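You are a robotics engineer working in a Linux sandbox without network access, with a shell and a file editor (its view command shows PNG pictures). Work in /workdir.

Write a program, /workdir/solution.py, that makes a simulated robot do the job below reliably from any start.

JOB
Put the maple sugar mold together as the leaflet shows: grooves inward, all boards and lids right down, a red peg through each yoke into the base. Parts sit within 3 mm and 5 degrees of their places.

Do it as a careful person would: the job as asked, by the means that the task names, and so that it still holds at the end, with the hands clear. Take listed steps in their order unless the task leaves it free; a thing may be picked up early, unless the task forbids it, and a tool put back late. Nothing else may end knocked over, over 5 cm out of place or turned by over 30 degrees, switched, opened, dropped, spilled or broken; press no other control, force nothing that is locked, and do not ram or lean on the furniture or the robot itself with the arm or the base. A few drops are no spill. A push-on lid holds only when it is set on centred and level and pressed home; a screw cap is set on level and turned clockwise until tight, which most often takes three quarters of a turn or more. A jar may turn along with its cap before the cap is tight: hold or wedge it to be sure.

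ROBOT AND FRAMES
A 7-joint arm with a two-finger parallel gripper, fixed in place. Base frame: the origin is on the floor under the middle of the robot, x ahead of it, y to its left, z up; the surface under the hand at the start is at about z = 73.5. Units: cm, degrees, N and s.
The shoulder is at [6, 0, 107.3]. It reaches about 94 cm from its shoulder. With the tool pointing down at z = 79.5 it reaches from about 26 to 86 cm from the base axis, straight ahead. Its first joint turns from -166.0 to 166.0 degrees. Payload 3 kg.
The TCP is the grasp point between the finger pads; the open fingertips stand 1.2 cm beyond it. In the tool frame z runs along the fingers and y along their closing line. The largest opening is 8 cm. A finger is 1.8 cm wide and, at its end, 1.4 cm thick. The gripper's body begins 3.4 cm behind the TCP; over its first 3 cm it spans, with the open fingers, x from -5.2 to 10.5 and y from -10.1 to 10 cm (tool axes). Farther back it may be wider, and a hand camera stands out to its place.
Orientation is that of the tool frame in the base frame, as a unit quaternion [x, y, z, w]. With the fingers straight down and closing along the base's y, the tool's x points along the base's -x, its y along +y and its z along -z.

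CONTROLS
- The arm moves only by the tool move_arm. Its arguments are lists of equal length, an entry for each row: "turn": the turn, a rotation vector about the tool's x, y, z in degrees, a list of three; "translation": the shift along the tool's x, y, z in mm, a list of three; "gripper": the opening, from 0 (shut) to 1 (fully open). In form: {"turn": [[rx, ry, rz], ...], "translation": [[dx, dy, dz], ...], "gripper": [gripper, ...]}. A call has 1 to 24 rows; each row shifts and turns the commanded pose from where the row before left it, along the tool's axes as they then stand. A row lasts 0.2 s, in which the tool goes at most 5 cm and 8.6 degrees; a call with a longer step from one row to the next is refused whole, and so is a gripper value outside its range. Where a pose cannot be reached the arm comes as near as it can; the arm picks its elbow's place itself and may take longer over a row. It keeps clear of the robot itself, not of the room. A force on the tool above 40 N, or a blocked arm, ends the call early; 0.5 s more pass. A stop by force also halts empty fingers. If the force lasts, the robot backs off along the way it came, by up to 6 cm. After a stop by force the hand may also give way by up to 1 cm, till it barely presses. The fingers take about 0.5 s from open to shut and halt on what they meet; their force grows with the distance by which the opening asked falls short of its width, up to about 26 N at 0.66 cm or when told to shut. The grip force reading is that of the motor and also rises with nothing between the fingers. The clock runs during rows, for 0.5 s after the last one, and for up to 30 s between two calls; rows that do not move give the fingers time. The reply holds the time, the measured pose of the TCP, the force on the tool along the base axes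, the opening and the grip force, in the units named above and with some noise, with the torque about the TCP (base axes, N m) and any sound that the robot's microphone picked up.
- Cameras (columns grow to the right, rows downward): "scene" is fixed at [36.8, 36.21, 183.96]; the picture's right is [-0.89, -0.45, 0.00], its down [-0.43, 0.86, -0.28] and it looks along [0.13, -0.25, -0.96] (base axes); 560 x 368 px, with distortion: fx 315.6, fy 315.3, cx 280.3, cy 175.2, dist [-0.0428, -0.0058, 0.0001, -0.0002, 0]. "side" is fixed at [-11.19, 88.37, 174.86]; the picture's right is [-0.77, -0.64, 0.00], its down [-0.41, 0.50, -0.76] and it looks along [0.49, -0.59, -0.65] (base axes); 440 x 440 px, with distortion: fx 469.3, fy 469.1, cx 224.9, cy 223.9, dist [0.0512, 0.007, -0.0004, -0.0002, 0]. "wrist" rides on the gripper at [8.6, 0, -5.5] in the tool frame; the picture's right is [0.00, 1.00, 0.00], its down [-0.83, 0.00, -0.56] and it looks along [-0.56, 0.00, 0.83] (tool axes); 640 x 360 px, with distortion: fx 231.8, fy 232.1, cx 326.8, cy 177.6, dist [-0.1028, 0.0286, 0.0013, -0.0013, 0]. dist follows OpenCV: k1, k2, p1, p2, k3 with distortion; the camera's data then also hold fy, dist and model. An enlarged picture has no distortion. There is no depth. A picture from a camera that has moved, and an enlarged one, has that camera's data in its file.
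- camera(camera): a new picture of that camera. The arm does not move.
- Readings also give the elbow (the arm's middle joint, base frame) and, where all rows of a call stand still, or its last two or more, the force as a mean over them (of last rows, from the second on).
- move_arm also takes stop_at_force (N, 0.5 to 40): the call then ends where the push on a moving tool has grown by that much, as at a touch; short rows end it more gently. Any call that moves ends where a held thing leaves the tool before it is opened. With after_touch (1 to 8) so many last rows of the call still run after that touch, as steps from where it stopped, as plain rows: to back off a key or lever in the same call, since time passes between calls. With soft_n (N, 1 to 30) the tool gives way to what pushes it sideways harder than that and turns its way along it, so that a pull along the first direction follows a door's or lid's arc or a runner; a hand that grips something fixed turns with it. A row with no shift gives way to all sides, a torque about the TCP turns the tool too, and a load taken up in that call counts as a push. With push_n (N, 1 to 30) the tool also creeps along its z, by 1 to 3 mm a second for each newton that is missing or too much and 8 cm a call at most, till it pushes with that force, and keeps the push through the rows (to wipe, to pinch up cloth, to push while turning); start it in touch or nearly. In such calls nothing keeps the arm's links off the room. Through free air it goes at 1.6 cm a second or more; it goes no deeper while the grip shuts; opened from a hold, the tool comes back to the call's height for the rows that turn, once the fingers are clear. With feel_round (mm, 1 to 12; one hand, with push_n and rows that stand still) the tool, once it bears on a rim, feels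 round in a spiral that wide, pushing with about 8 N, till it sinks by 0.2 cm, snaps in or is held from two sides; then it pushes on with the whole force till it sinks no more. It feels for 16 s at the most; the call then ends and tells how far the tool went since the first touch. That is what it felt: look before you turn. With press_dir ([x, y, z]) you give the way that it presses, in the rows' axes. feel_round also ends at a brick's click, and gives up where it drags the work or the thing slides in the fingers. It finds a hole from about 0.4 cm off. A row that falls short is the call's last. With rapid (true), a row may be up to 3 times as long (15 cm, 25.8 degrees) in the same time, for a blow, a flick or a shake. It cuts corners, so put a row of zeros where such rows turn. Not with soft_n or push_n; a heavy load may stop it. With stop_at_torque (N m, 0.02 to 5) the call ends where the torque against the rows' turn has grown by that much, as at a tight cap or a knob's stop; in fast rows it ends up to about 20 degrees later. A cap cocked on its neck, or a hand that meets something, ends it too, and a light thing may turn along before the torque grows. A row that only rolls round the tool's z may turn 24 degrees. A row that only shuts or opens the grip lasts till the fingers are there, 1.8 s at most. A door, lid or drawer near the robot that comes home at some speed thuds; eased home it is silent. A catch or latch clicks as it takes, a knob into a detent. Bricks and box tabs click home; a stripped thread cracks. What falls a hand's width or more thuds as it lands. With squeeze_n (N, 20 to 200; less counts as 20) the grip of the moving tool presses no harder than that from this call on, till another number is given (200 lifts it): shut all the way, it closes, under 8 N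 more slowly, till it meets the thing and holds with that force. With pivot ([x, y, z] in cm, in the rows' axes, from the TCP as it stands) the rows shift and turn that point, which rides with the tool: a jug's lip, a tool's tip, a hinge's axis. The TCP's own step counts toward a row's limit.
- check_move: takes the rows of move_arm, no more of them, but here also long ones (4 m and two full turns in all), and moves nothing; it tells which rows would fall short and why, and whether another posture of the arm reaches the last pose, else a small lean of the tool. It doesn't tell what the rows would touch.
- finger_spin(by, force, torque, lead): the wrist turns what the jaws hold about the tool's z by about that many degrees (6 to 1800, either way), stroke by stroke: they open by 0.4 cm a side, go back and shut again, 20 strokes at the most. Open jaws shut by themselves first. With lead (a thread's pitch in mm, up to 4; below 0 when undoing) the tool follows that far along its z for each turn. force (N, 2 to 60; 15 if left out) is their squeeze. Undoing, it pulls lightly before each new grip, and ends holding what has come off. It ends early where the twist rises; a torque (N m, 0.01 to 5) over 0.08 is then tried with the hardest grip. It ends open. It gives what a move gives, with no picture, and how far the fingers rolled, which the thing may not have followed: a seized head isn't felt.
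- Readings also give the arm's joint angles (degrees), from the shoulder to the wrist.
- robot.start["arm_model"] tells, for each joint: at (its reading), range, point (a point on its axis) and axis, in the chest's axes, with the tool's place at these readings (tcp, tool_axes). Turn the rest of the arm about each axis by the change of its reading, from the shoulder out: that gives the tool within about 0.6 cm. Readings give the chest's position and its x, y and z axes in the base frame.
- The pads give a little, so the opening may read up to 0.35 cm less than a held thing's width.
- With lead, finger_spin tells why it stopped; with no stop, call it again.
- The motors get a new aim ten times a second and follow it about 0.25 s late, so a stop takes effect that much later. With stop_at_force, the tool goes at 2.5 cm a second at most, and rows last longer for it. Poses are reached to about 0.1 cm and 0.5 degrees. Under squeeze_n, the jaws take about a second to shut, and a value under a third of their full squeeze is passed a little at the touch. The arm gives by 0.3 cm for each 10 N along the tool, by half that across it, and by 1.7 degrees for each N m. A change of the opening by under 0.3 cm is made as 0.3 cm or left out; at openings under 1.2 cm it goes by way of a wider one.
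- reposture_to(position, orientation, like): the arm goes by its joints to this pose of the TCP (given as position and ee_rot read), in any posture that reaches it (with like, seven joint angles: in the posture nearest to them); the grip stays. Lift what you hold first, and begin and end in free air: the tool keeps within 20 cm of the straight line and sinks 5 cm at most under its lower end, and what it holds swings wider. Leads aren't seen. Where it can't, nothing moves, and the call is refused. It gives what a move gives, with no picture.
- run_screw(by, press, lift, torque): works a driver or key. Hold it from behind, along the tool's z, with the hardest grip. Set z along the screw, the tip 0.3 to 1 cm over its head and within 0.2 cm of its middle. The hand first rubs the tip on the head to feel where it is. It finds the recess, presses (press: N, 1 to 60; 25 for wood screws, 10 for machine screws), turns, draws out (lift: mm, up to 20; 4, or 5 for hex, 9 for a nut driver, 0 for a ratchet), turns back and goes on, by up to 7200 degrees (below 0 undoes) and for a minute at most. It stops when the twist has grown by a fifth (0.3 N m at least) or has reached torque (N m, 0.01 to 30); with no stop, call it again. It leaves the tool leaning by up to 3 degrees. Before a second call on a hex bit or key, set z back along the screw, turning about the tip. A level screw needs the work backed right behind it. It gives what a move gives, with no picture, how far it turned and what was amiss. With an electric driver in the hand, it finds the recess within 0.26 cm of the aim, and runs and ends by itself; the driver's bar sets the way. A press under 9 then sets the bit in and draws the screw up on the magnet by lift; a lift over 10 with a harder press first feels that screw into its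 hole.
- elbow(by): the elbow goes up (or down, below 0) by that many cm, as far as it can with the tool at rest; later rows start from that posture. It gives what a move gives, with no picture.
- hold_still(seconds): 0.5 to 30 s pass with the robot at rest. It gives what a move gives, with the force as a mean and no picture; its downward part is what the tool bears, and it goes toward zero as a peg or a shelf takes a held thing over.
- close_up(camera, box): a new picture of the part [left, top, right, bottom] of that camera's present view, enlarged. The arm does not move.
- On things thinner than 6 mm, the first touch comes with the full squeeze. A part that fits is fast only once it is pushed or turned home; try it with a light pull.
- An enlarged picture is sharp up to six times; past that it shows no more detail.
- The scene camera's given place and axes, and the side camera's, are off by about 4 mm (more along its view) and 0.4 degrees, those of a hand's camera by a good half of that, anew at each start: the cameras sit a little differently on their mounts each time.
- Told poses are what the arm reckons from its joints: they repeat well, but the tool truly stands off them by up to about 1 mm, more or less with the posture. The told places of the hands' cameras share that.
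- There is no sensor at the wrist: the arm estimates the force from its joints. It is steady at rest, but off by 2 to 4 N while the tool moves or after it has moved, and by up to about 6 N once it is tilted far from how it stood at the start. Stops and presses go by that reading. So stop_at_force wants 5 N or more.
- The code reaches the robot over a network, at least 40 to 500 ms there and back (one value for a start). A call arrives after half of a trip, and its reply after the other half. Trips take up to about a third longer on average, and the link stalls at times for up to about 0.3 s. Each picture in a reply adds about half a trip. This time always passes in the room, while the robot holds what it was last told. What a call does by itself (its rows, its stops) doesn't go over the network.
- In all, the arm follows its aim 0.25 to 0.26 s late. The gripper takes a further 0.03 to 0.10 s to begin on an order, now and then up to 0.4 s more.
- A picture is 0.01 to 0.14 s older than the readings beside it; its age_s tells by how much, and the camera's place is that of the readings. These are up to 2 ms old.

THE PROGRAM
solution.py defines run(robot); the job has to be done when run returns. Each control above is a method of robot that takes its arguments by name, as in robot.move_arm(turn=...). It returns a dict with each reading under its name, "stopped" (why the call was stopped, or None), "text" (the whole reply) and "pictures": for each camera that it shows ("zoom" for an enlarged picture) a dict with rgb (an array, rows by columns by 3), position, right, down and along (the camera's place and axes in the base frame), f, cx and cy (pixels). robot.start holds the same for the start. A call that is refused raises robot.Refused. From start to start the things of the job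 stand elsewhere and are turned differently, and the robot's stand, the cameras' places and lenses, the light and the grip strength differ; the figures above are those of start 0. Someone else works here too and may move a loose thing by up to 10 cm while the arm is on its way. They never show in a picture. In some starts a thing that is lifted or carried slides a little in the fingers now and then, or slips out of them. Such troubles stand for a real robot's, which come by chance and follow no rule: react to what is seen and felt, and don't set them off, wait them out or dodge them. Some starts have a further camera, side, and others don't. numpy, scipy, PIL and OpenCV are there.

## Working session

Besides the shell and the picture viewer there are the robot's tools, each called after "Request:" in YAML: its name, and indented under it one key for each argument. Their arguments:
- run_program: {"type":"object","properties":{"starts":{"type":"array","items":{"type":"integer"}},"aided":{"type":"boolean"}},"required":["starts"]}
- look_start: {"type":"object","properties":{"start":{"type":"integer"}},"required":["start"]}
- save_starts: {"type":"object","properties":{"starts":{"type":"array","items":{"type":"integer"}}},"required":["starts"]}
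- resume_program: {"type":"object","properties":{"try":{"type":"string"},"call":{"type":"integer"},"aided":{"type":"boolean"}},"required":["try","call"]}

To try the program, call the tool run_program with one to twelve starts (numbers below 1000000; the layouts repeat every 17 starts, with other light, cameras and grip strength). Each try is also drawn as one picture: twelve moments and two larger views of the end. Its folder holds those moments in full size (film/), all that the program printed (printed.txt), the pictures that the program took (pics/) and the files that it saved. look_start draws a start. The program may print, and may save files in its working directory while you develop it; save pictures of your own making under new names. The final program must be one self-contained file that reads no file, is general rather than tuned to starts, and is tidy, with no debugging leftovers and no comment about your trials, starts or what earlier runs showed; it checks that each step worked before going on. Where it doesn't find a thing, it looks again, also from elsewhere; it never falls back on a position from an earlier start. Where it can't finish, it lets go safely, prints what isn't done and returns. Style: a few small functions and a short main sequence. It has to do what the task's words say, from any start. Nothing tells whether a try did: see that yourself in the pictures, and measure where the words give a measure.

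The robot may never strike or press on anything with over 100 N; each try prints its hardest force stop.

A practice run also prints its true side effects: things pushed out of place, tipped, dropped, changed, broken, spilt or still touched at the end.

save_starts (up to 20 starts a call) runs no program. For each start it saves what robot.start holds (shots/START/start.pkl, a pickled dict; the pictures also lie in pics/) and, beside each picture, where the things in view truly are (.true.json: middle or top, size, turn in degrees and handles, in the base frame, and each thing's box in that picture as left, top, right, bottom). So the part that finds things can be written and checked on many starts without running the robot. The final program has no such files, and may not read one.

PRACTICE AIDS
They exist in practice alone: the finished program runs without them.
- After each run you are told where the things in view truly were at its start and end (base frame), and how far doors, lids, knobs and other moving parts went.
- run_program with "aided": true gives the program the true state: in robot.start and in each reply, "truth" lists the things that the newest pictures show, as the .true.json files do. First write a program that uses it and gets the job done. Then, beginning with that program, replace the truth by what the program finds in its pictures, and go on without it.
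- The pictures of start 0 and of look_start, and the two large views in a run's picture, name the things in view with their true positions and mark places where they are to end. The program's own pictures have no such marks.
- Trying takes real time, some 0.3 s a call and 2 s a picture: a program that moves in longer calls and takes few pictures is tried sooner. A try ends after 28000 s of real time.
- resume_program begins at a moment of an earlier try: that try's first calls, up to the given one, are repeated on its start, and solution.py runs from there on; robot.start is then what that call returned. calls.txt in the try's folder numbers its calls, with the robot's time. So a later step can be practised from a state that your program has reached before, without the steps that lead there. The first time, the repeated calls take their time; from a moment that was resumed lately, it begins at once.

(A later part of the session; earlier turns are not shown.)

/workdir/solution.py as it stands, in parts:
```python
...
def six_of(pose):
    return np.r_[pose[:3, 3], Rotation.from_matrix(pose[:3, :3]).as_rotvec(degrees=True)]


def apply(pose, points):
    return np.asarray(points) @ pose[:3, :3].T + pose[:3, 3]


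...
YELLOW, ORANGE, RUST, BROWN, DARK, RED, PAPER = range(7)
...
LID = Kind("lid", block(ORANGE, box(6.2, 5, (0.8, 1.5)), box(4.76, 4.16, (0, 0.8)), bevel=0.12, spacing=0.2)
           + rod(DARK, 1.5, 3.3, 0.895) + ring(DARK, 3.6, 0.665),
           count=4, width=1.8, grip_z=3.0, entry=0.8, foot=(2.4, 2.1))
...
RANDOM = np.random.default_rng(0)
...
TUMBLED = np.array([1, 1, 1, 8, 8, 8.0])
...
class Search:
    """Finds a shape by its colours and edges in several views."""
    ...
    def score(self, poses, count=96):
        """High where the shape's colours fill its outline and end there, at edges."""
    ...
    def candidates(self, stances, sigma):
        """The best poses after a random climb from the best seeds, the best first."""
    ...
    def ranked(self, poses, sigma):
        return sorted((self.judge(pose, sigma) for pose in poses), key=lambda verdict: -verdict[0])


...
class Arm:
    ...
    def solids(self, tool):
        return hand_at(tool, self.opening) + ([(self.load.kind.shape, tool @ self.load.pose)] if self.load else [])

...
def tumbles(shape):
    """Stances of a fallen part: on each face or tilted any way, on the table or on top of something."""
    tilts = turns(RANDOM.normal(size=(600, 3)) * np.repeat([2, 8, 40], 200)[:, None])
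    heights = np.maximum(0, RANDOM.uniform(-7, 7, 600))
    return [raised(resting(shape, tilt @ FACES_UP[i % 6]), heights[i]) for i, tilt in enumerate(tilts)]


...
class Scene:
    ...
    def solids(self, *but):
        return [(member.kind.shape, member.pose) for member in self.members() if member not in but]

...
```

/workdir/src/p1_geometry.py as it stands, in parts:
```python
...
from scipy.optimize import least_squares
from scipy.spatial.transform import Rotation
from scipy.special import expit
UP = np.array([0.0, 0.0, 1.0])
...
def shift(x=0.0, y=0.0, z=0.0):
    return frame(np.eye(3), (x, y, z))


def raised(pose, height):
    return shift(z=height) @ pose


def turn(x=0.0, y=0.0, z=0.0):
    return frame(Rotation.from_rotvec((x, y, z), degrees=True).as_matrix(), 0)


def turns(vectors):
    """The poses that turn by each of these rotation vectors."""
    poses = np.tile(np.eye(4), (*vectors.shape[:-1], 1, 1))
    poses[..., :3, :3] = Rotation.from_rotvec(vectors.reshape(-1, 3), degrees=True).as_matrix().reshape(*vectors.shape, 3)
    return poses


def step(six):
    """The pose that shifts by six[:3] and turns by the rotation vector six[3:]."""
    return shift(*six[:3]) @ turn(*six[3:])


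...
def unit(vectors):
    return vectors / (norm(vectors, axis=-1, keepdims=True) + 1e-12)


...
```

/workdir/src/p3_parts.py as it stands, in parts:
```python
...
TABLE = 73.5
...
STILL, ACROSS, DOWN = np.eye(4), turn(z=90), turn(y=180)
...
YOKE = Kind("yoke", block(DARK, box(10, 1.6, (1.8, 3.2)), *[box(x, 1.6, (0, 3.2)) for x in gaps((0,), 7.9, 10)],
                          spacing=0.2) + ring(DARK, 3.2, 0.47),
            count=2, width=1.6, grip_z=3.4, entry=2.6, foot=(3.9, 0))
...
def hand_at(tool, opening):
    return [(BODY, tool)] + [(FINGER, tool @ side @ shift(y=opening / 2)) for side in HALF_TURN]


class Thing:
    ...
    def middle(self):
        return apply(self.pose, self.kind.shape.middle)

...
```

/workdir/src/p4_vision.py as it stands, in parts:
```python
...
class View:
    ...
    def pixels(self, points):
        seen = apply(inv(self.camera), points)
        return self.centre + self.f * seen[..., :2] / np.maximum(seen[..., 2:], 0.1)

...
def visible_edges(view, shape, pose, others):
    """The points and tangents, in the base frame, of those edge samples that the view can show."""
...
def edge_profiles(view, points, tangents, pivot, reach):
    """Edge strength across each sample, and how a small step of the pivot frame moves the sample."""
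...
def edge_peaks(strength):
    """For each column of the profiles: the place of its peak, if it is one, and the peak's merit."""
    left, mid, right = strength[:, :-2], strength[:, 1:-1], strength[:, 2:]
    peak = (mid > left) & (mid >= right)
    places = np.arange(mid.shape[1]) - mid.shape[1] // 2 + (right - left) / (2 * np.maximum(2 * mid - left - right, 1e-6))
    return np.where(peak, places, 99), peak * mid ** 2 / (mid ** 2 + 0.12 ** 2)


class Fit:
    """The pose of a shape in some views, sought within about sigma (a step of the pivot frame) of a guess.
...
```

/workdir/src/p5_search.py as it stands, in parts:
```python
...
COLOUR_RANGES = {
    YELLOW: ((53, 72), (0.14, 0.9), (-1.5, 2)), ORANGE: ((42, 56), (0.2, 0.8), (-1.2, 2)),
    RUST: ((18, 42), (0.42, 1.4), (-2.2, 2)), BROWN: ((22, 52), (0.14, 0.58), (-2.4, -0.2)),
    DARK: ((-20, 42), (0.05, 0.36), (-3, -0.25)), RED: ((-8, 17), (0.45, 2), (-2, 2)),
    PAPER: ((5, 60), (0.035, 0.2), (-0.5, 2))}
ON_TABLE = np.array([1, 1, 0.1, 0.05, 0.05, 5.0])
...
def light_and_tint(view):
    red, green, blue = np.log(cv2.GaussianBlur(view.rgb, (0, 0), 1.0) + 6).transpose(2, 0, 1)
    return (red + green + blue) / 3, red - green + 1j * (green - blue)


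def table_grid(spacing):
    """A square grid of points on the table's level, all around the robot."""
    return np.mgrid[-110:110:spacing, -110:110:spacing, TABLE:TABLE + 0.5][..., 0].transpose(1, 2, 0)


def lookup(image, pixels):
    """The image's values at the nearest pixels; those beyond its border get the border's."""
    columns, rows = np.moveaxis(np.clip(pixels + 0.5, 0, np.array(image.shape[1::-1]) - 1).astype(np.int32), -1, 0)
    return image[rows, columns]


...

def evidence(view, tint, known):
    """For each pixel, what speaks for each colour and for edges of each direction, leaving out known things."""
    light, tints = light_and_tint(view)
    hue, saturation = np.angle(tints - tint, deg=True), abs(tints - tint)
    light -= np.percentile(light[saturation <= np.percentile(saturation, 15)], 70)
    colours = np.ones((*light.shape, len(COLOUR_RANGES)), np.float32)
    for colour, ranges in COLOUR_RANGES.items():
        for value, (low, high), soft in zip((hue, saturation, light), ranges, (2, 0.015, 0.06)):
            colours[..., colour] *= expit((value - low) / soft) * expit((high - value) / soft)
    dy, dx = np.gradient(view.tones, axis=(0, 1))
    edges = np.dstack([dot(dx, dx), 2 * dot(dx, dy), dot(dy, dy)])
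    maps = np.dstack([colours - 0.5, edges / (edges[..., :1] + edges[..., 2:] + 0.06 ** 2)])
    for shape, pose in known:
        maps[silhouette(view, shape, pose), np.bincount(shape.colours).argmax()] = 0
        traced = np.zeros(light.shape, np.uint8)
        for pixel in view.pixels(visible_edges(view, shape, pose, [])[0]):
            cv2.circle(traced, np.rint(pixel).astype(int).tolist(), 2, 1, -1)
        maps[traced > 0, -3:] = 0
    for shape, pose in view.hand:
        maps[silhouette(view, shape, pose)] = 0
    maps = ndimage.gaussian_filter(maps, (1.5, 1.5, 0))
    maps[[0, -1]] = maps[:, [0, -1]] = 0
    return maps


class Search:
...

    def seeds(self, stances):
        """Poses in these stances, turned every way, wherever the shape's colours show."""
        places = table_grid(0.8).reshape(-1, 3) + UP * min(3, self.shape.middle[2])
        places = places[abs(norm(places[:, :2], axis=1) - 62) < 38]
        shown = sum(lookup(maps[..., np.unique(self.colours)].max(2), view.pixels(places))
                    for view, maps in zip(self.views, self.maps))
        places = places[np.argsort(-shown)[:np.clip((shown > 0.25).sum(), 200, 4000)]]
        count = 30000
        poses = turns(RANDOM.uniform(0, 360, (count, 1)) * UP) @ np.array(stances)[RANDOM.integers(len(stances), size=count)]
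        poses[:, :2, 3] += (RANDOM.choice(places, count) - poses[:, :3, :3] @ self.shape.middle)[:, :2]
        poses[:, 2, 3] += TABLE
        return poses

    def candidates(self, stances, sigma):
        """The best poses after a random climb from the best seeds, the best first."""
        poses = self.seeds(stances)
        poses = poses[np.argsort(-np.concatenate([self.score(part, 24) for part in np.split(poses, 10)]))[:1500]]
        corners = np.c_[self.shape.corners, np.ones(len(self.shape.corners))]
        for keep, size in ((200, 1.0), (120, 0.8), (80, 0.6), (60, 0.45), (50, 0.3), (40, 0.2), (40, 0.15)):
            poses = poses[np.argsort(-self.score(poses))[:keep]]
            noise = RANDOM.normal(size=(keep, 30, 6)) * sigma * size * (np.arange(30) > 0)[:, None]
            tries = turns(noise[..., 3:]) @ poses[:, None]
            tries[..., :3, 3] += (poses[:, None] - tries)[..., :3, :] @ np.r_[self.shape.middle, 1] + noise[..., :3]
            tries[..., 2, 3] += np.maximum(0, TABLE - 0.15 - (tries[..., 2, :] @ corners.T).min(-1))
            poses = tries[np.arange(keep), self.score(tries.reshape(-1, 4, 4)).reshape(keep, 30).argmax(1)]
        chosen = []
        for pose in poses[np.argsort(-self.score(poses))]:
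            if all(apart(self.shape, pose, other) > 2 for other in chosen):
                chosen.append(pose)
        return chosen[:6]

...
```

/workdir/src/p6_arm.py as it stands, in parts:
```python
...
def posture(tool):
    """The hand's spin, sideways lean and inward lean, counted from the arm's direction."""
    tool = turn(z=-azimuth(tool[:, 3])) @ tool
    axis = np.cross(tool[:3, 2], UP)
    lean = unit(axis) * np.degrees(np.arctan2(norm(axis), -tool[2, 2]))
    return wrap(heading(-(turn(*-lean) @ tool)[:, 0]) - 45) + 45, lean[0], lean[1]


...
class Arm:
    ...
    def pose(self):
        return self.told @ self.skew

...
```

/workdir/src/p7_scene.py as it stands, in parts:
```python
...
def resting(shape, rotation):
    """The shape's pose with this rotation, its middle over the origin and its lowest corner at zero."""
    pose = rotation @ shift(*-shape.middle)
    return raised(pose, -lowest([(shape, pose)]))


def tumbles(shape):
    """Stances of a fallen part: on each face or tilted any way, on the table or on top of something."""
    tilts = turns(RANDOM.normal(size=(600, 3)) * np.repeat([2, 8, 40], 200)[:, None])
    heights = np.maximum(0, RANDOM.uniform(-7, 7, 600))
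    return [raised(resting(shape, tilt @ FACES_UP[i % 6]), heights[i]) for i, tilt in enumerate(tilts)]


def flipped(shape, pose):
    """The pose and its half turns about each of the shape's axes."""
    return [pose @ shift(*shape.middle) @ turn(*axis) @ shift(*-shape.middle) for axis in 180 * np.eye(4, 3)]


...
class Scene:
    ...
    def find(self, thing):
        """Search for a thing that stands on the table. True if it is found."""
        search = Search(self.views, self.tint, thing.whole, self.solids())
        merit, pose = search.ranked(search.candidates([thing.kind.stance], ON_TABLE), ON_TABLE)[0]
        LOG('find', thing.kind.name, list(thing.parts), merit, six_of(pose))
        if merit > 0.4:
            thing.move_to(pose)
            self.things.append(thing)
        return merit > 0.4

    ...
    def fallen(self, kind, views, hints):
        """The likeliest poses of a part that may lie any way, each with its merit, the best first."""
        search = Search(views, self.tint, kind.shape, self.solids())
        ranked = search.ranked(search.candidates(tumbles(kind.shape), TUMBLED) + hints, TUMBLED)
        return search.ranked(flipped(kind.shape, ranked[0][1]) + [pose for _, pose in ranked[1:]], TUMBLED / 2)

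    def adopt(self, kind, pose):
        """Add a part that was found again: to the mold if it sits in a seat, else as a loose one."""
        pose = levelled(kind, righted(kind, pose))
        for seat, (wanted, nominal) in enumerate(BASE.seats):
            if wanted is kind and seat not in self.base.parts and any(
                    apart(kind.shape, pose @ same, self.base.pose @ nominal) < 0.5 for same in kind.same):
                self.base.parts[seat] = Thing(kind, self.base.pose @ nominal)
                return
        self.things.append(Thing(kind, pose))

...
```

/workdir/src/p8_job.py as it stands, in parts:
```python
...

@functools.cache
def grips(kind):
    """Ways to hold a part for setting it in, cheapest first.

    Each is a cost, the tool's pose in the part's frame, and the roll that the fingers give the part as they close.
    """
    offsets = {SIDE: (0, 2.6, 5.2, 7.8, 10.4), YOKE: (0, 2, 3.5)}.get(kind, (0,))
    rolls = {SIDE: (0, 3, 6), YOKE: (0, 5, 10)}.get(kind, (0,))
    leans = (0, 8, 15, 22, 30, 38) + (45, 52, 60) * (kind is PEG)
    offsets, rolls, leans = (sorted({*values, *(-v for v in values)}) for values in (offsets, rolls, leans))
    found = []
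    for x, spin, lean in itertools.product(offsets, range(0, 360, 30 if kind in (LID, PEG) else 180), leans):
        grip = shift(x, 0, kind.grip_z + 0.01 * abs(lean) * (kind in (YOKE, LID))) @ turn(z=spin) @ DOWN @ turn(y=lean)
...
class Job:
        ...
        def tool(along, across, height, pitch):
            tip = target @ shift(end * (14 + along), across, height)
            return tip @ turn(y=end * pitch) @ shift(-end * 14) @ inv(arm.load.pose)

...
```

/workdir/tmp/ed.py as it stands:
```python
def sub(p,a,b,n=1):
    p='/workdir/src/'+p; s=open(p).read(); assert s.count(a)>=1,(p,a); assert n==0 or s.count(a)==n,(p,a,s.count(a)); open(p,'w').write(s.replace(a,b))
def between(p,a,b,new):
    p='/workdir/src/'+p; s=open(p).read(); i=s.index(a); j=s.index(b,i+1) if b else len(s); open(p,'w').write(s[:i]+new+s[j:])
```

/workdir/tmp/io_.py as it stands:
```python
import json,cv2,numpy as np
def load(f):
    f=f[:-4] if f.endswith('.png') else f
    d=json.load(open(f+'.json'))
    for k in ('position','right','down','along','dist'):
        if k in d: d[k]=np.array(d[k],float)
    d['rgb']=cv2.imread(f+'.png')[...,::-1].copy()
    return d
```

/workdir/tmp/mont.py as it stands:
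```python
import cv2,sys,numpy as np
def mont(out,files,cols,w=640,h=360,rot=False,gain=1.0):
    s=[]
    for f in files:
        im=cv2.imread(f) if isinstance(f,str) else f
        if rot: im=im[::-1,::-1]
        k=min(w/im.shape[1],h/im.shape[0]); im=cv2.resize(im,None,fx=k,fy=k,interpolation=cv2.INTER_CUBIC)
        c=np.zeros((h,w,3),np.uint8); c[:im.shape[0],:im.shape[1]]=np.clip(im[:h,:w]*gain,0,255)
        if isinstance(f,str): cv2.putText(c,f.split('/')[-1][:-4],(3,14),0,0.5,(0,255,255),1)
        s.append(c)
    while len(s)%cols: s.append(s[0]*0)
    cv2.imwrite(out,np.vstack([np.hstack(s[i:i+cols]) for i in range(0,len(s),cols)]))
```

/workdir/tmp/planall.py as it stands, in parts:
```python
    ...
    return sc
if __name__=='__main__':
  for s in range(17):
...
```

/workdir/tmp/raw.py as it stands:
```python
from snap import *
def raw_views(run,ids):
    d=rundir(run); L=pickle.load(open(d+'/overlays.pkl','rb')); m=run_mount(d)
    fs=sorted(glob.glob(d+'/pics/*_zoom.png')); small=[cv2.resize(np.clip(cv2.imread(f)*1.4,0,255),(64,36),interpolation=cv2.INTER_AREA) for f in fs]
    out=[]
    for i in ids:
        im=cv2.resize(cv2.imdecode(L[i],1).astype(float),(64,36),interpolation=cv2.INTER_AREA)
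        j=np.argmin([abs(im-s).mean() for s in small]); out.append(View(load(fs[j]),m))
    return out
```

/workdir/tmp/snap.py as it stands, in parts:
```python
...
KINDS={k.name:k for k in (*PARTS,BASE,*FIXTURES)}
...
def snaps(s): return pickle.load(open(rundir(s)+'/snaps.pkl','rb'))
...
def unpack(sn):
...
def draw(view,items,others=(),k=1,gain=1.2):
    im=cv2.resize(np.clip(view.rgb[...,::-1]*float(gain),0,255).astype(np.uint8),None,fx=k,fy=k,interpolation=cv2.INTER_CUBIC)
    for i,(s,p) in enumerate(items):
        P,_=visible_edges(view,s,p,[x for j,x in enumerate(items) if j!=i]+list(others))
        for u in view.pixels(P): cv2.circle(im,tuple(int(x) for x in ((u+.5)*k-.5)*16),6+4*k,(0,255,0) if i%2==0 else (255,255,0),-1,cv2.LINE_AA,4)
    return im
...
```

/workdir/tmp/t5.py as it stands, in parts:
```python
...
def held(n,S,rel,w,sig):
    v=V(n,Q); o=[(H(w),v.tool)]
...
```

View /workdir/tmp/a.png

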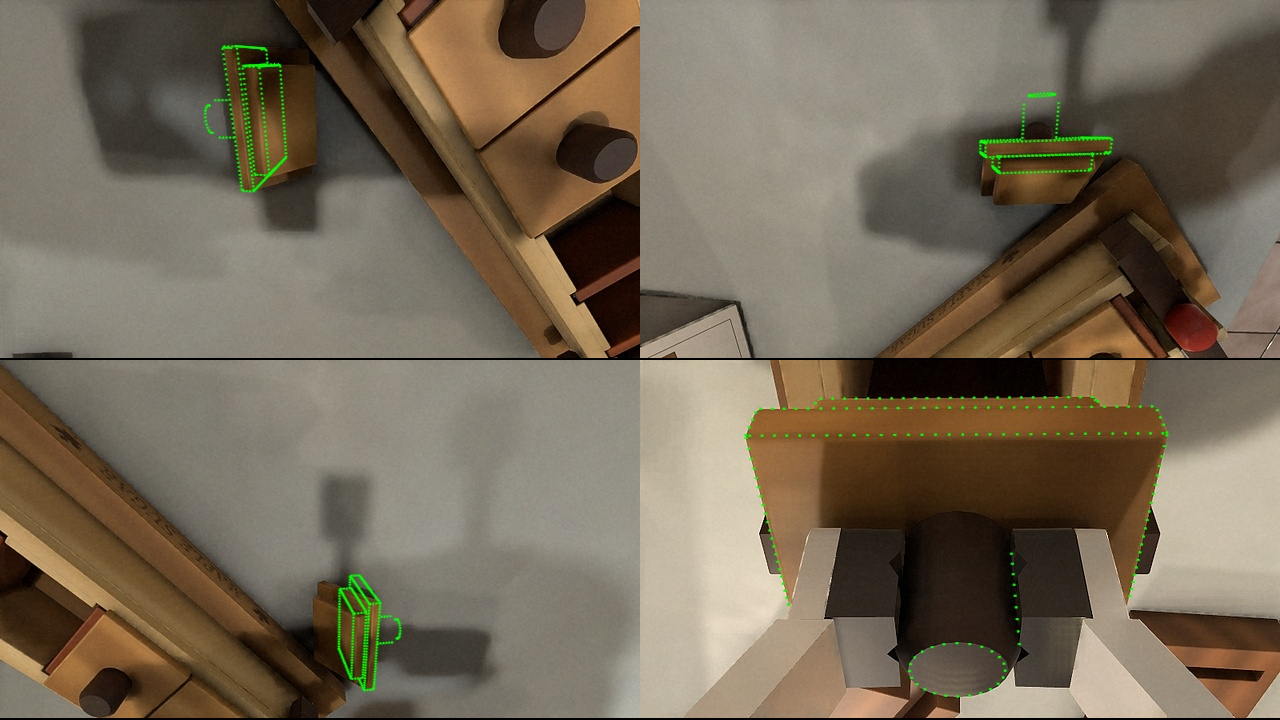

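```bash
cd /workdir/tmp && cat > t16.py <<'E'
from snap import *
S=snaps('015_start8'); sc,V=unpack(S[4])
s=Search(V,sc.tint,LID.shape,sc.solids())
# brute force truth
best=[]
R=Rotation.random(30000,random_state=1).as_matrix(); P=np.tile(np.eye(4),(30000,1,1)); P[:,:3,:3]=R
P[:,:3,3]=np.array([45.1,37.9,75.4])+RANDOM.normal(size=(30000,3))*.5-R@LID.shape.middle
sc0=np.concatenate([s.score(p) for p in np.split(P,30)])
rk=s.ranked(P[np.argsort(-sc0)[:15]],TUMBLED)
for m,p in rk[:5]: print(round(m,2),s.score(p[None]),six_of(p),p[2,:3])
from solution import tumbles
for c in s.candidates(tumbles(LID.shape),TUMBLED): print('cand',s.score(c[None]),apply(c,LID.shape.middle),c[2,:3])
ims=[]
for v,m in zip(V,s.maps):
    ims.append(np.hstack([draw(v,[(LID.shape,rk[0][1])],sc.solids(),gain=1.6),cv2.cvtColor(np.uint8(np.clip((m[...,ORANGE]+.5)*255,0,255)),cv2.COLOR_GRAY2BGR)]))
cv2.imwrite('a.png',np.vstack(ims))
E
PYTHONPATH=/workdir python3 t16.py
```

```text
Traceback (most recent call last):
  File "/workdir/tmp/t16.py", line 1, in <module>
    from snap import *
  File "/workdir/tmp/snap.py", line 2, in <module>
    exec(''.join(open(f).read() for f in sorted(glob.glob('/workdir/src/p[1-8]*.py')))+open('/workdir/tmp/debug_head.py').read())
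    ~~~~^^^^^^^^^^^^^^^^^^^^^^^^^^^^^^^^^^^^^^^^^^^^^^^^^^^^^^^^^^^^^^^^^^^^^^^^^^^^^^^^^^^^^^^^^^^^^^^^^^^^^^^^^^^^^^^^^^^^^^^^^
  File "<string>", line 9, in <module>
ModuleNotFoundError: No module named 'cv2'
```

```bash
cd /workdir/tmp && sed -i '/from solution import tumbles/d' t16.py && python3 t16.py
```

```text
0.1 [1.21] [  45.4    37.64   74.98   24.42  -56.8  -121.5 ] [0.01 0.76 0.65]
0.07 [1.25] [  45.69   37.34   74.88   29.09  -67.17 -116.87] [0.02 0.86 0.51]
0.06 [1.21] [  46.02   37.42   74.9    39.46  -69.19 -117.41] [-0.11  0.89  0.44]
0.05 [1.1] [ 46.27  37.64  75.12 -35.12 -74.03 -26.34] [ 0.97 -0.16  0.16]
0.05 [1.05] [  46.59   37.17   75.97 -107.67   55.92  119.81] [-0.94  0.35 -0.01]
cand [1.2] [46.58 37.46 76.49] [ 0.99  0.04 -0.13]
cand [1.16] [46.44 36.93 77.43] [ 0.08 -0.98  0.18]
cand [1.09] [46.57 37.67 76.91] [-0.99  0.1   0.11]
cand [1.09] [45.25 38.06 75.71] [ 0.13  0.76 -0.63]
cand [1.07] [46.44 37.09 76.42] [ 0.19  0.98 -0.1 ]
cand [0.97] [40.42 37.51 76.49] [-0.14 -0.99  0.02]
```

View /workdir/tmp/a.png

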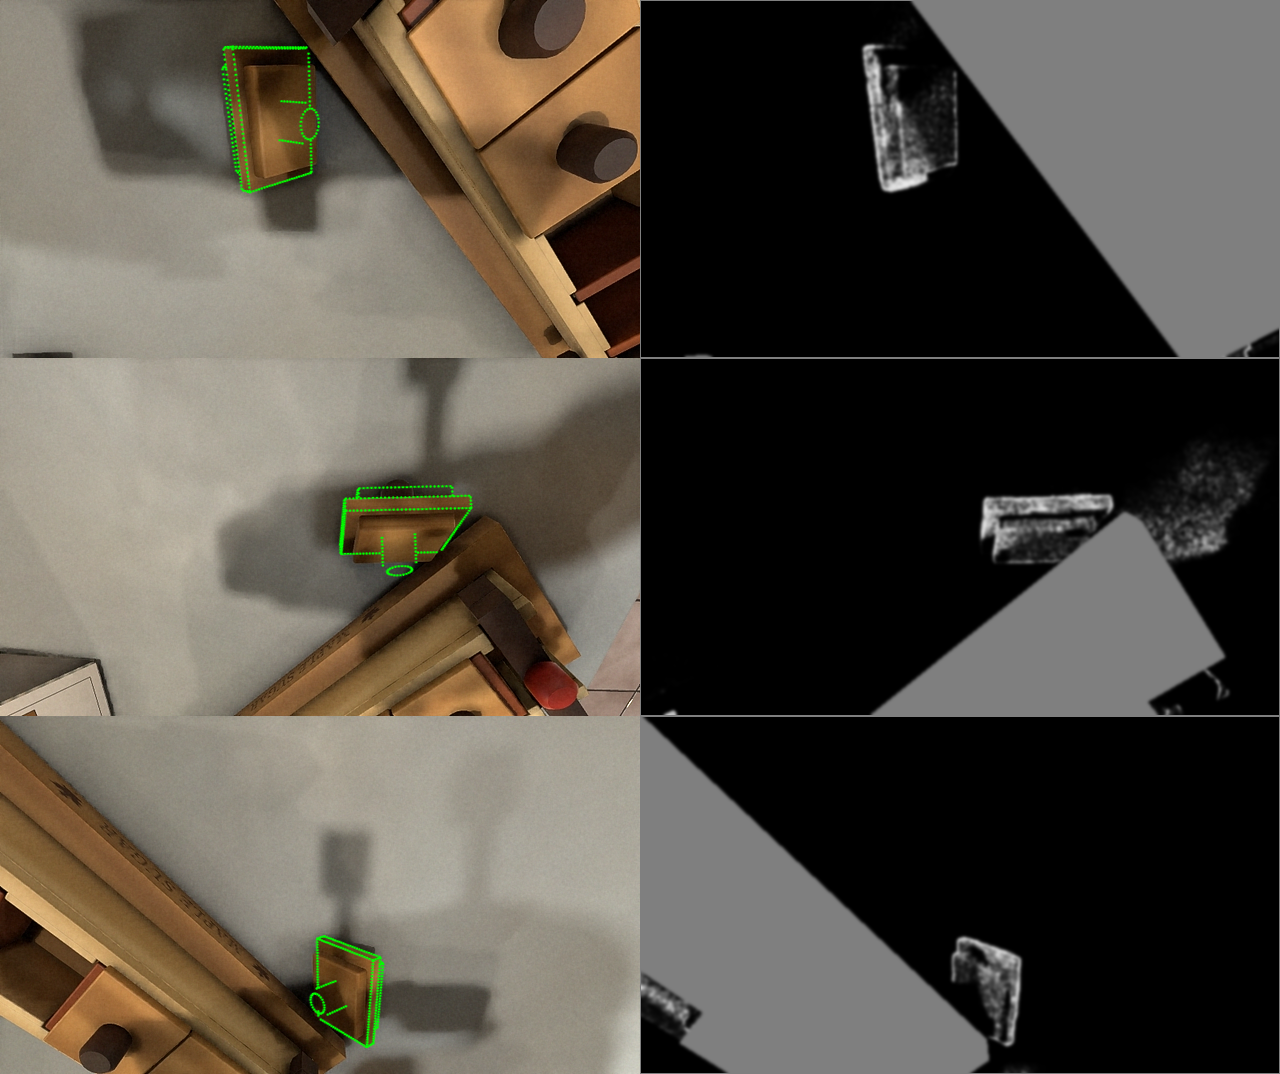

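```bash
cd /workdir/tmp && cat > t17.py <<'E'
from snap import *
S=snaps('015_start8'); sc,V=unpack(S[4])
for v,pts in zip(V,(((290,110),(300,150),(270,55),(245,160)),((400,185),(420,175),(350,180),(400,145)),((345,270),(360,300),(350,235)))):
    l,t=light_and_tint(v); t=t-sc.tint; sat=abs(t); l=l-np.percentile(l[sat<=np.percentile(sat,15)],70)
    print([(round(float(np.angle(t[y,x],deg=True))),round(float(sat[y,x]),2),round(float(l[y,x]),2),v.rgb[y,x].astype(int).tolist()) for x,y in pts])
print(sc.tint)
E
python3 t17.py; sed -n 1,60p col.py
```

```text
[(60, 0.66, -0.91, [60, 39, 18]), (61, 0.66, -0.93, [57, 39, 17]), (38, 0.65, -2.07, [15, 5, 1]), (57, 0.54, -0.5, [83, 58, 30])]
[(61, 0.58, -0.61, [83, 59, 31]), (60, 0.66, -0.94, [60, 41, 18]), (57, 0.66, -1.54, [31, 19, 7]), (53, 0.62, -0.86, [68, 43, 21])]
[(58, 0.65, -0.76, [71, 46, 22]), (56, 0.74, -1.19, [47, 27, 11]), (56, 0.59, -0.77, [69, 47, 24])]
(0.030874427+0.079353206j)
import sys,pickle,glob; sys.path.insert(0,'/workdir/tmp')
from old_solution import *
class R: pass
def mk(v):
    w=View.__new__(View); w.rgb,w.tool,w.camera,w.f,w.centre=v
    w.tones=np.log(cv2.GaussianBlur(w.rgb.astype(np.float32),(0,0),0.7)+6)@np.array([[1/3,1/3,1/3],[1,-1,0],[0,1,-1]],np.float32).T
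    return w
D={}
for f in sorted(glob.glob('/workdir/runs/01[12]*/surveys.pkl')):
    views,truth=pickle.load(open(f,'rb'))[0]
    job=R(); job.loose=[]; job.base=None; from_truth(job,truth); T=[job.base]+job.loose
    for v in map(mk,views):
        eye=v.camera[:3,3]; S=[(t.kind.shape,t.pose) for t in T]+hand_at(v.tool,8)
        def vis(P):
            k=v.covers(v.pixels(P))
            for s,p in S: k&=~s.hides(apply(inv(p),P),apply(inv(p),eye))
            return P[k]
        c=np.array([t.pose[:3,3] for t in T]); w=RANDOM.dirichlet(np.ones(len(c))*.15,600)@c; w[:,2]=73.55
        tb=v.sample(v.pixels(vis(w))[None])[0]
        if len(tb)<150: continue
        ref=np.median(tb,0); D.setdefault('table',[]).append(tb-ref)
        for t in T:
            sh=t.kind.shape
            for bx in sh.boxes:
                P=RANDOM.uniform(bx[0]+.15,np.maximum(bx[1]-.15,bx[0]+.16),(40,3)); ax=RANDOM.integers(3,size=40); sd=RANDOM.integers(2,size=40)
                P[np.arange(40),ax]=bx[sd,ax]+(sd*2-1)*.02; P=vis(apply(t.pose,P))
                if len(P): D.setdefault(t.kind.name,[]).append(v.sample(v.pixels(P)[None])[0]-ref)
            if t.kind is PEG:
                P=apply(t.pose,[(0,0,7.3),(0,0,7.8)]); P=P[v.covers(v.pixels(P))]
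                if len(P): D.setdefault('peg',[]).append(v.sample(v.pixels(P)[None])[0]-ref)
    print(f[-22:],np.exp(ref[0]).round(),ref[1:].round(2))
im=np.full((500,1100,3),255,np.uint8); C=[(0,0,0),(0,140,255),(0,200,200),(0,0,200),(200,0,0),(200,0,200),(0,160,0),(200,200,0),(120,120,120),(100,50,150)]
for x in np.arange(0,1.6,.2): cv2.line(im,(int(80+x*300),0),(int(80+x*300),500),(225,)*3)
for x in np.arange(0,1.2,.2): cv2.line(im,(0,int(420-x*400)),(600,int(420-x*400)),(225,)*3)
for i,(k,L) in enumerate(D.items()):
    A=np.concatenate(L); print(k,len(A),np.percentile(A.astype(float),[5,50,95],axis=0).T.round(2).tolist()); A=A[RANDOM.permutation(len(A))[:700]]
    cv2.putText(im,k,(430,20+i*16),0,.5,C[i],1)
    for a in A: cv2.circle(im,(int(80+a[1]*300),int(420-a[2]*400)),1,C[i],-1); cv2.circle(im,(int(680+(a[1]+a[2])*230),int(120-a[0]*150)),1,C[i],-1)
cv2.imwrite('a.png',im)
```

```bash
cd /workdir/tmp && python3 - <<'E'
from ed import *
between('p5_search.py','    colours = np.ones((*light.shape','    dy, dx = np.gradient','''    colours = np.zeros((*light.shape, len(COLOUR_RANGES)), np.float32)
    for colour, (hues, saturations, lights) in COLOUR_RANGES.items():
        plausible = within(saturation, *saturations, 0.015) * within(light, *lights, 0.06)
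        colours[..., colour] = plausible * (0.7 * within(hue, hues[0] - 7, hues[1] + 9, 2) + 0.3 * within(hue, *hues, 2))
''')
sub('p5_search.py','def evidence(view, tint, known):','''def within(values, low, high, softness):
    return expit((values - low) / softness) * expit((high - values) / softness)


def evidence(view, tint, known):''')
sub('p5_search.py','ORANGE: ((42, 56), (0.2, 0.8), (-1.2, 2))','ORANGE: ((42, 56), (0.2, 0.9), (-1.8, 2))')
between('p5_search.py','    def seeds(self, stances):','        poses = poses[np.argsort(-np.concatenate','''    def places(self):
        """Places on the table where the shape's colours show."""
        places = table_grid(0.8).reshape(-1, 3) + UP * min(3, self.shape.middle[2])
        places = places[abs(norm(places[:, :2], axis=1) - 62) < 38]
        shown = sum(lookup(maps[..., np.unique(self.colours)].max(2), view.pixels(places))
                    for view, maps in zip(self.views, self.maps))
        return places[np.argsort(-shown)[:np.clip((shown > 0.15).sum(), 200, 4000)]]

    def candidates(self, stances, places, sigma):
        """The best poses after a random climb from these stances and places, the best first."""
        count = 30000
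        poses = turns(RANDOM.uniform(0, 360, (count, 1)) * UP) @ np.array(stances)[RANDOM.integers(len(stances), size=count)]
        poses[:, :2, 3] += (RANDOM.choice(places, count) - poses[:, :3, :3] @ self.shape.middle)[:, :2]
        poses[:, 2, 3] += TABLE
''')
sub('p7_scene.py','search.candidates([thing.kind.stance], ON_TABLE)','search.candidates([thing.kind.stance], search.places(), ON_TABLE)')
between('p7_scene.py','def tumbles(shape):','def flipped','''@functools.cache
def tumbles(shape):
    """Stances of a fallen part: resting on the table, or tilted any way and perhaps on top of something."""
    hull = ConvexHull(shape.points)
    a, b, c = shape.points[hull.simplices].transpose(1, 0, 2)
    areas = norm(np.cross(b - a, c - a), axis=1)
    normals = np.r_[RANDOM.choice(hull.equations[:, :3], 500, p=areas / areas.sum()), unit(RANDOM.normal(size=(500, 3)))]
    rotations = turns(unit(np.cross(UP, normals) + 1e-6 * (1 - UP)) * np.degrees(np.arccos(-normals[:, 2:].clip(-1, 1))))
    return [raised(resting(shape, rotation), max(0, RANDOM.uniform(-9, 7))) for rotation in rotations]


''')
between('p7_scene.py','        ranked = search.ranked(search.candidates(tumbles','    def adopt','''        poses = search.candidates(tumbles(kind.shape), search.places(), TUMBLED)
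        for rough in poses[:2]:
            nearby = apply(rough, kind.shape.middle) + 0.7 * RANDOM.normal(size=(500, 3))
            poses += search.candidates(tumbles(kind.shape), nearby, TUMBLED * 0.7)[:3]
        ranked = search.ranked(poses + hints, TUMBLED)
        flips = [flip for _, pose in ranked[:3] for flip in flipped(kind.shape, pose)]
        return sorted(search.ranked(flips, TUMBLED / 2) + ranked[3:], key=lambda verdict: -verdict[0])

''')
sub('p1_geometry.py','from scipy.spatial.transform','from scipy.spatial import ConvexHull\nfrom scipy.spatial.transform')
E
cat > t18.py <<'E'
from snap import *
for run in sys.argv[1:]:
    S=snaps(run)
    for i,sn in enumerate(S[:12] if run=='015_start8' else S):
        if sn['what']=='seek' and sn['views']:
            sc,V=unpack(sn); k=KINDS[sn['kind']]; o=[]; t0=time.time()
            for rep in range(3):
                m,p=sc.fallen(k,V,[])[0]; o.append(f"{m:.2f} {apply(p,k.shape.middle).round(1)} {p[2,:3].round(1)}")
            print(run,i,k.name,*o,round((time.time()-t0)/3,1),sep=' | ')
E
(python3 t18.py 015_start8 015_start2 015_start7 > o1.txt &  python3 t18.py 014_start4 014_start8 015_start9 > o2.txt; wait); cat o1.txt o2.txt
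```

```text
015_start8 | 4 | lid | 0.67 [45.1 37.9 75.3] [-0.   0.8 -0.6] | 0.71 [45.1 37.9 75.3] [-0.   0.8 -0.6] | 0.72 [45.1 37.9 75.3] [-0.   0.8 -0.6] | 8.5
015_start8 | 5 | lid | 0.29 [45.4 74.2 78. ] [-0.1  1.   0. ] | 0.20 [42.7 74.9 79.3] [ 0.6 -0.8 -0. ] | 0.20 [42.6 74.5 78.8] [0.  1.  0.1] | 8.6
015_start8 | 6 | lid | 0.25 [49.7 66.4 78.1] [ 0.1 -1.   0. ] | 0.33 [50.8 68.  78. ] [-0.1  1.  -0.1] | 0.30 [50.9 67.2 79.4] [-0.   1.   0.1] | 8.4
015_start8 | 7 | lid | 0.00 [34.9 56.8 75.4] [0.5 0.2 0.8] | 0.20 [35.5 56.7 79.2] [-0.4  0.3  0.9] | 0.28 [35.2 56.7 78. ] [-0.2 -0.   1. ] | 7.3
015_start8 | 10 | lid | 0.61 [45.1 37.9 75.2] [-0.   0.7 -0.7] | 0.61 [45.1 37.9 75.2] [-0.   0.7 -0.7] | 0.63 [45.1 37.9 75.2] [ 0.   0.7 -0.7] | 7.1
015_start8 | 11 | lid | 0.35 [45.  74.9 77.6] [0.3 1.  0. ] | 0.20 [42.5 75.  79.1] [ 0.6 -0.8  0. ] | 0.30 [45.3 74.2 78.1] [ 0.2 -1.  -0. ] | 8.8
014_start4 | 7 | cross board | 0.74 [46.8 16.4 78.5] [-0.  0. -1.] | 0.73 [46.8 16.4 78.5] [-0.  0. -1.] | 0.75 [46.8 16.4 78.5] [0. 0. 1.] | 7.7
014_start4 | 8 | yoke | 0.78 [51.5 -5.2 74.4] [ 0. -1. -0.] | 0.78 [51.5 -5.2 74.4] [-0.  1. -0.] | 0.78 [51.6 -5.2 74.4] [ 0. -1. -0.] | 8.8
014_start4 | 11 | yoke | 0.71 [63.   8.8 74.4] [-0. -1.  0.] | 0.70 [63.   8.8 74.4] [0. 1. 0.] | 0.71 [63.   8.8 74.4] [-0. -1.  0.] | 8.6
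014_start4 | 14 | yoke | 0.69 [ 55.6 -12.6  74.5] [-0. -1.  0.] | 0.68 [ 55.6 -12.6  74.5] [0. 1. 0.] | 0.69 [ 55.6 -12.6  74.5] [-0. -1.  0.] | 8.5
014_start8 | 12 | peg | 0.09 [  7.3 109.7  73.5] [-1. -0. -0.] | 0.08 [ 10.6 112.9  73.5] [-1.   0.3  0. ] | 0.11 [  2.1 103.1  74.5] [-0.   1.   0.3] | 7.5
014_start8 | 13 | peg | 0.04 [-15.9  85.4  75.4] [ 0.3  1.  -0. ] | 0.04 [-15.9  85.4  75.4] [-0.8 -0.6 -0. ] | 0.07 [-21.2  82.1  77.8] [-0.3  0.1  0.9] | 7.6
014_start8 | 14 | peg | 0.00 [36.9 34.8 75.5] [1.  0.2 0. ] | 0.00 [36.9 34.8 75.5] [0.3 1.  0. ] | 0.10 [36.6 35.5 77.4] [-0.1  0.6  0.8] | 5.5
014_start8 | 17 | peg | 0.74 [74.4 32.8 77.9] [ 0. -0. -1.] | 0.73 [74.4 32.8 77.9] [ 0.  0. -1.] | 0.76 [74.4 32.8 77.9] [-0. -0. -1.] | 5.5
015_start9 | 4 | yoke | 0.72 [46.3  2.  74.3] [0. 1. 0.] | 0.71 [46.3  2.  74.3] [-0. -1. -0.] | 0.71 [46.3  2.  74.3] [0. 1. 0.] | 7.1
015_start9 | 7 | yoke | 0.79 [51.2 32.1 74.4] [ 0. -1.  0.] | 0.78 [51.2 32.1 74.4] [-0.  1.  0.] | 0.79 [51.2 32.1 74.4] [ 0. -1.  0.] | 7.2
```

```bash
cd /workdir/tmp && cat > t19.py <<'E'
from raw import *
v,=raw_views('015_start9',[36]); v.hand=hand_at(v.tool,1.36)
grip=step(np.array([-0.27,0.65,2.5,-88.74,-17.65,17.65]))@inv(DOWN)
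t0=time.time(); R=[]
for x,z,a in itertools.product((0,-1.2,1.2),(0,0.8),(0,-15,15)):
    g=v.tool@shift(x,0,z)@turn(y=a)@inv(grip)
    f=Fit([v],YOKE.shape,g,[0.6,0.03,0.6,0.4,7,0.3],pivot=v.tool); R.append((round(f.support,2),x,z,a,six_of(inv(v.tool)@f.pose@grip)))
for r in sorted(R,key=lambda r:-r[0])[:8]: print(*r)
print(time.time()-t0)
E
python3 t19.py; cat ../runs/015_*/log.txt ../runs/014_*/log.txt | grep '^hold' | awk '$2<0.75' | cut -c1-90 | head -40
```

```text
0.82 -1.2 0 -15 [ -2.79  -0.04  -0.1   -0.05 -23.67   0.2 ]
0.34 -1.2 0.8 -15 [ -1.41  -0.03   0.07   0.11 -22.61  -0.05]
0.33 1.2 0.8 -15 [  1.04  -0.03   0.25   0.03 -25.58  -0.07]
0.32 0 0 -15 [ -0.29  -0.03   0.06  -0.01 -21.68  -0.03]
0.31 0 0.8 -15 [ -0.48  -0.02   0.14   0.13 -23.76   0.15]
0.27 1.2 0 -15 [  1.41  -0.03   0.05   0.01 -21.77  -0.  ]
0.26 -1.2 0 0 [-0.96 -0.02 -0.26 -0.09 -8.51  0.08]
0.26 -1.2 0.8 0 [ -2.63   0.01   0.68  -0.23 -12.98  -0.18]
0.4933624267578125
hold 0.73 138 [-0.09 0.03 -0.06 -0.05 0.77 -0. ] 1.30 #5
hold 0.54 173 [ 0.03 0.05 -0.13 0.07 -0.08 -0.12] 1.73 #47
hold 0.63 173 [-0.04 0.04 -0.13 0.27 -0.3 0.13] 1.73 #55
hold 0.67 121 [ 0.01 0.04 -0.14 0.06 0.09 -0.34] 1.73 #59
hold 0.74 138 [-0.04 0. -0.08 0.13 0.32 0.1 ] 1.28 #5
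hold 0.71 160 [-0.03 0.02 -0.05 -0.04 1.52 -0.09] 0.80 #13
hold 0.63 166 [ 0.01 0.03 -0.07 -0.04 -0.63 -0. ] 1.68 #47
hold 0.54 164 [ 0.02 0.01 -0.07 -0.05 -0.49 -0.13] 1.68 #51
hold 0.65 114 [ 0.03 0.02 -0.09 -0.08 -0.61 0.26] 1.68 #55
hold 0.69 152 [-0.04 0.03 0. -1.13 -0.37 -2.48] 1.68 #59
hold 0.72 108 [-0.03 0.02 -0.07 0.22 0.06 0.15] 1.30 #5
hold 0.59 173 [ 0.01 0.05 -0.09 -0.14 -0.58 0.08] 1.70 #45
hold 0.63 166 [-0. 0.03 -0.07 -0.11 -0.62 -0.07] 1.70 #49
hold 0.61 174 [-0.03 0.04 -0.05 0.1 -0.37 -3.73] 1.70 #67
hold 0.14 154 [-0.2 -0.03 0.18 0.05 -6.73 0.04] 1.36 #36
hold 0.16 155 [-0.5 -0.02 0.25 0.12 -9.07 0.03] 1.36 #36
hold 0.58 114 [ 0.05 -0.02 -0.17 0.28 -0.65 0.08] 1.68 #63
hold 0.50 172 [ 0.03 -0.03 -0.16 -0.13 -0.66 -0.18] 1.72 #67
hold 0.49 173 [ 0.03 -0.03 -0.16 -0.16 -0.66 -0.19] 1.72 #67
hold 0.68 173 [ 0.01 -0.03 -0.16 0.06 -0.22 -0.13] 1.72 #68
hold 0.55 165 [-0.03 -0.01 -0.11 0.24 -0.44 0.05] 1.68 #71
hold 0.62 168 [-0. -0.02 -0.09 0.3 -0.37 0.06] 1.68 #77
hold 0.57 166 [ 0. -0.02 -0.14 -0.09 -0.68 0.33] 1.68 #81
hold 0.60 110 [ 0.02 0.02 -0.08 0.04 0.36 -0.33] 1.71 #45
hold 0.57 109 [ 0.02 0.01 -0.08 0.01 0.24 -0.12] 1.71 #49
hold 0.58 164 [ 0.11 0.01 -0.08 0.21 -0.04 -0.08] 1.71 #53
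hold 0.56 110 [ 0.04 0.01 -0.09 -0.13 -0.04 0.11] 1.71 #57
hold 0.56 161 [-0.01 0.01 -0.1 -0.04 0.1 -0.03] 1.70 #76
hold 0.66 161 [-0.02 0.01 -0.11 0.2 -0.1 -0.14] 1.70 #82
hold 0.62 161 [-0.01 0.02 -0.12 -0.03 0.05 -0.06] 1.70 #86
```

```bash
cd /workdir/tmp && cat >> t19.py <<'E'
d=max(R,key=lambda r:r[0])[4]; held=inv(step(d)@inv(grip)); print('expected',grip[:3,3],grip[:3,2],grip[:3,0],'actual',held[:3,3],held[:3,2],held[:3,0]); print('tool',v.tool[:3,3],posture(v.tool),'part x axis',(v.tool@inv(held))[:3,0])
E
python3 t19.py | tail -2;  awk '$2>494 && $2<526' ../runs/015_start9/calls.txt | tr '\n' ';'; ls ../runs/015_start9/film; python3 -c "
import glob;from mont import mont
fs=sorted(glob.glob('../runs/015_start9/pics/2[6-9]*zoom.png'));print(fs);mont('a.png',fs[:4],2)"
```

```text
expected [-0.27  0.65  2.5 ] [ 0.38 -0.92  0.  ] [-0.92 -0.38  0.  ] actual [-3.06  0.61  2.47] [-0.02 -1.    0.  ] [-1.    0.02  0.  ]
tool [48.82 34.19 83.78] (np.float64(111.11820432908979), np.float64(-62.90296719861457), np.float64(-24.759552509209836)) part x axis [-0.34  0.21 -0.92]
271 495.8 s move_arm;272 498.9 s move_arm;273 500.1 s hold_still;274 500.3 s close_up;275 501.5 s move_arm;276 503.6 s move_arm;277 505.0 s move_arm;278 506.7 s move_arm;279 512.2 s move_arm;280 515.3 s move_arm;281 516.5 s hold_still;282 516.6 s close_up;283 517.8 s move_arm;284 518.7 s move_arm;285 519.6 s move_arm;286 520.5 s move_arm;287 521.7 s move_arm;288 523.2 s move_arm;289 525.1 s move_arm;00_0s.png
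01_58s.png
02_98s.png
03_138s.png
04_196s.png
05_270s.png
06_428s.png
07_596s.png
08_782s.png
09_914s.png
10_1075s.png
11_1205s.png
['../runs/015_start9/pics/265_zoom.png', '../runs/015_start9/pics/269_zoom.png', '../runs/015_start9/pics/272_zoom.png', '../runs/015_start9/pics/275_zoom.png', '../runs/015_start9/pics/278_zoom.png', '../runs/015_start9/pics/283_zoom.png', '../runs/015_start9/pics/287_zoom.png', '../runs/015_start9/pics/291_zoom.png', '../runs/015_start9/pics/294_zoom.png', '../runs/015_start9/pics/298_zoom.png']
```

View /workdir/tmp/a.png

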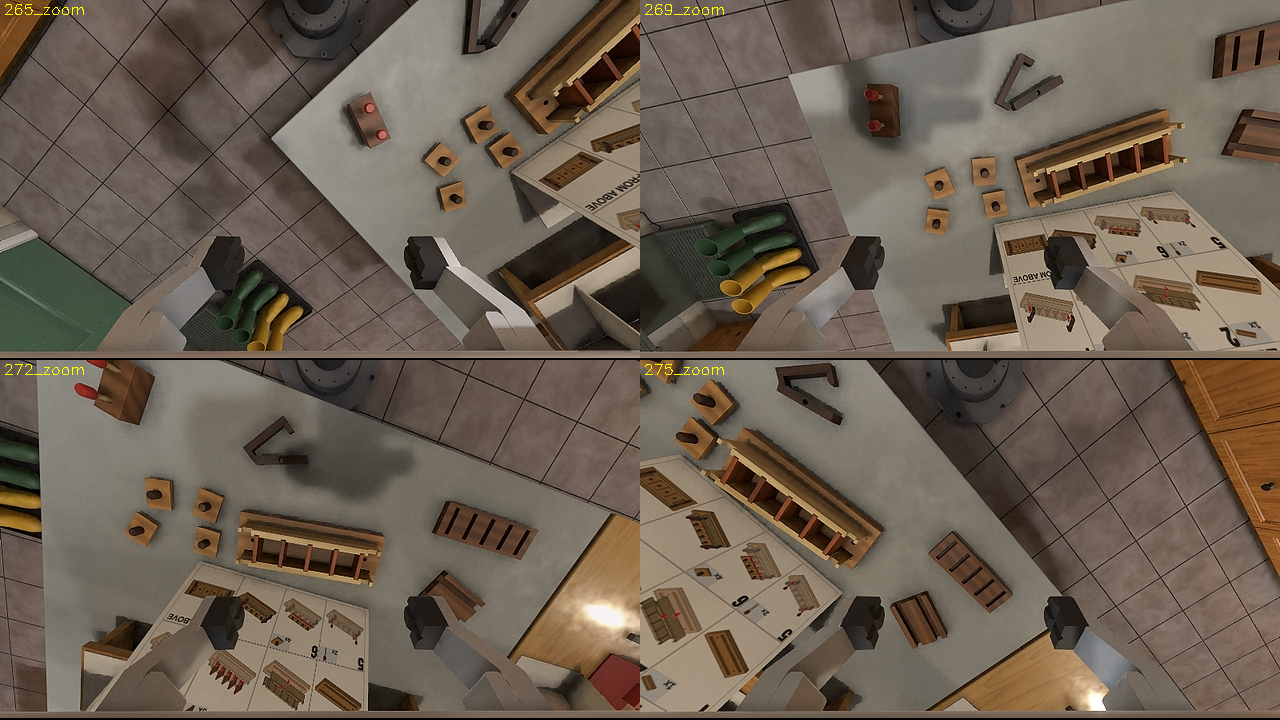

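```bash
cd /workdir/tmp && cat > t20.py <<'E'
from raw import *
def marks(v,shape,pose,k=2,others=()):
    im=cv2.resize(np.clip(v.rgb[...,::-1]*1.7,0,255).astype(np.uint8),None,fx=k,fy=k,interpolation=cv2.INTER_CUBIC)
    P,T=visible_edges(v,shape,pose,others); st,_=edge_profiles(v,P,T,pose,6); pl,me=edge_peaks(st); ok=(me*(abs(pl)<1.5)).max(1)>.4
    for u,o in zip(v.pixels(P),ok): cv2.circle(im,tuple(int(x) for x in ((u+.5)*k-.5)*16),20,(0,255,0) if o else (255,0,255),-1,cv2.LINE_AA,4)
    return im
if __name__=='__main__':
  ims=[]
  for run,i,spin in (('015_start9',67,90),('015_start2',47,90)):
    v,=raw_views(run,[i]); v.hand=hand_at(v.tool,1.72)
    f=max((Fit([v],LID.shape,v.tool@inv(shift(z=3)@turn(z=s)@DOWN),[0.3,0.03,0.45,0.4,3,3],pivot=v.tool) for s in (0,90)),key=lambda f:f.support); print(f.support,f.share,f.count,f.moved,v.f)
    ims.append(marks(v,LID.shape,f.pose)[:500 if ims else 720])
  cv2.imwrite('a.png',np.vstack(ims))
E
python3 t20.py
```

```text
0.49356958948559965 0.653179190751445 173 [-0.03 -0.03 -0.22 -0.15 -0.58 -0.52] 627.1
0.5357802710588704 0.6647398843930635 173 [ 0.04  0.05 -0.15  0.07 -0.18 -0.1 ] 616.2
```

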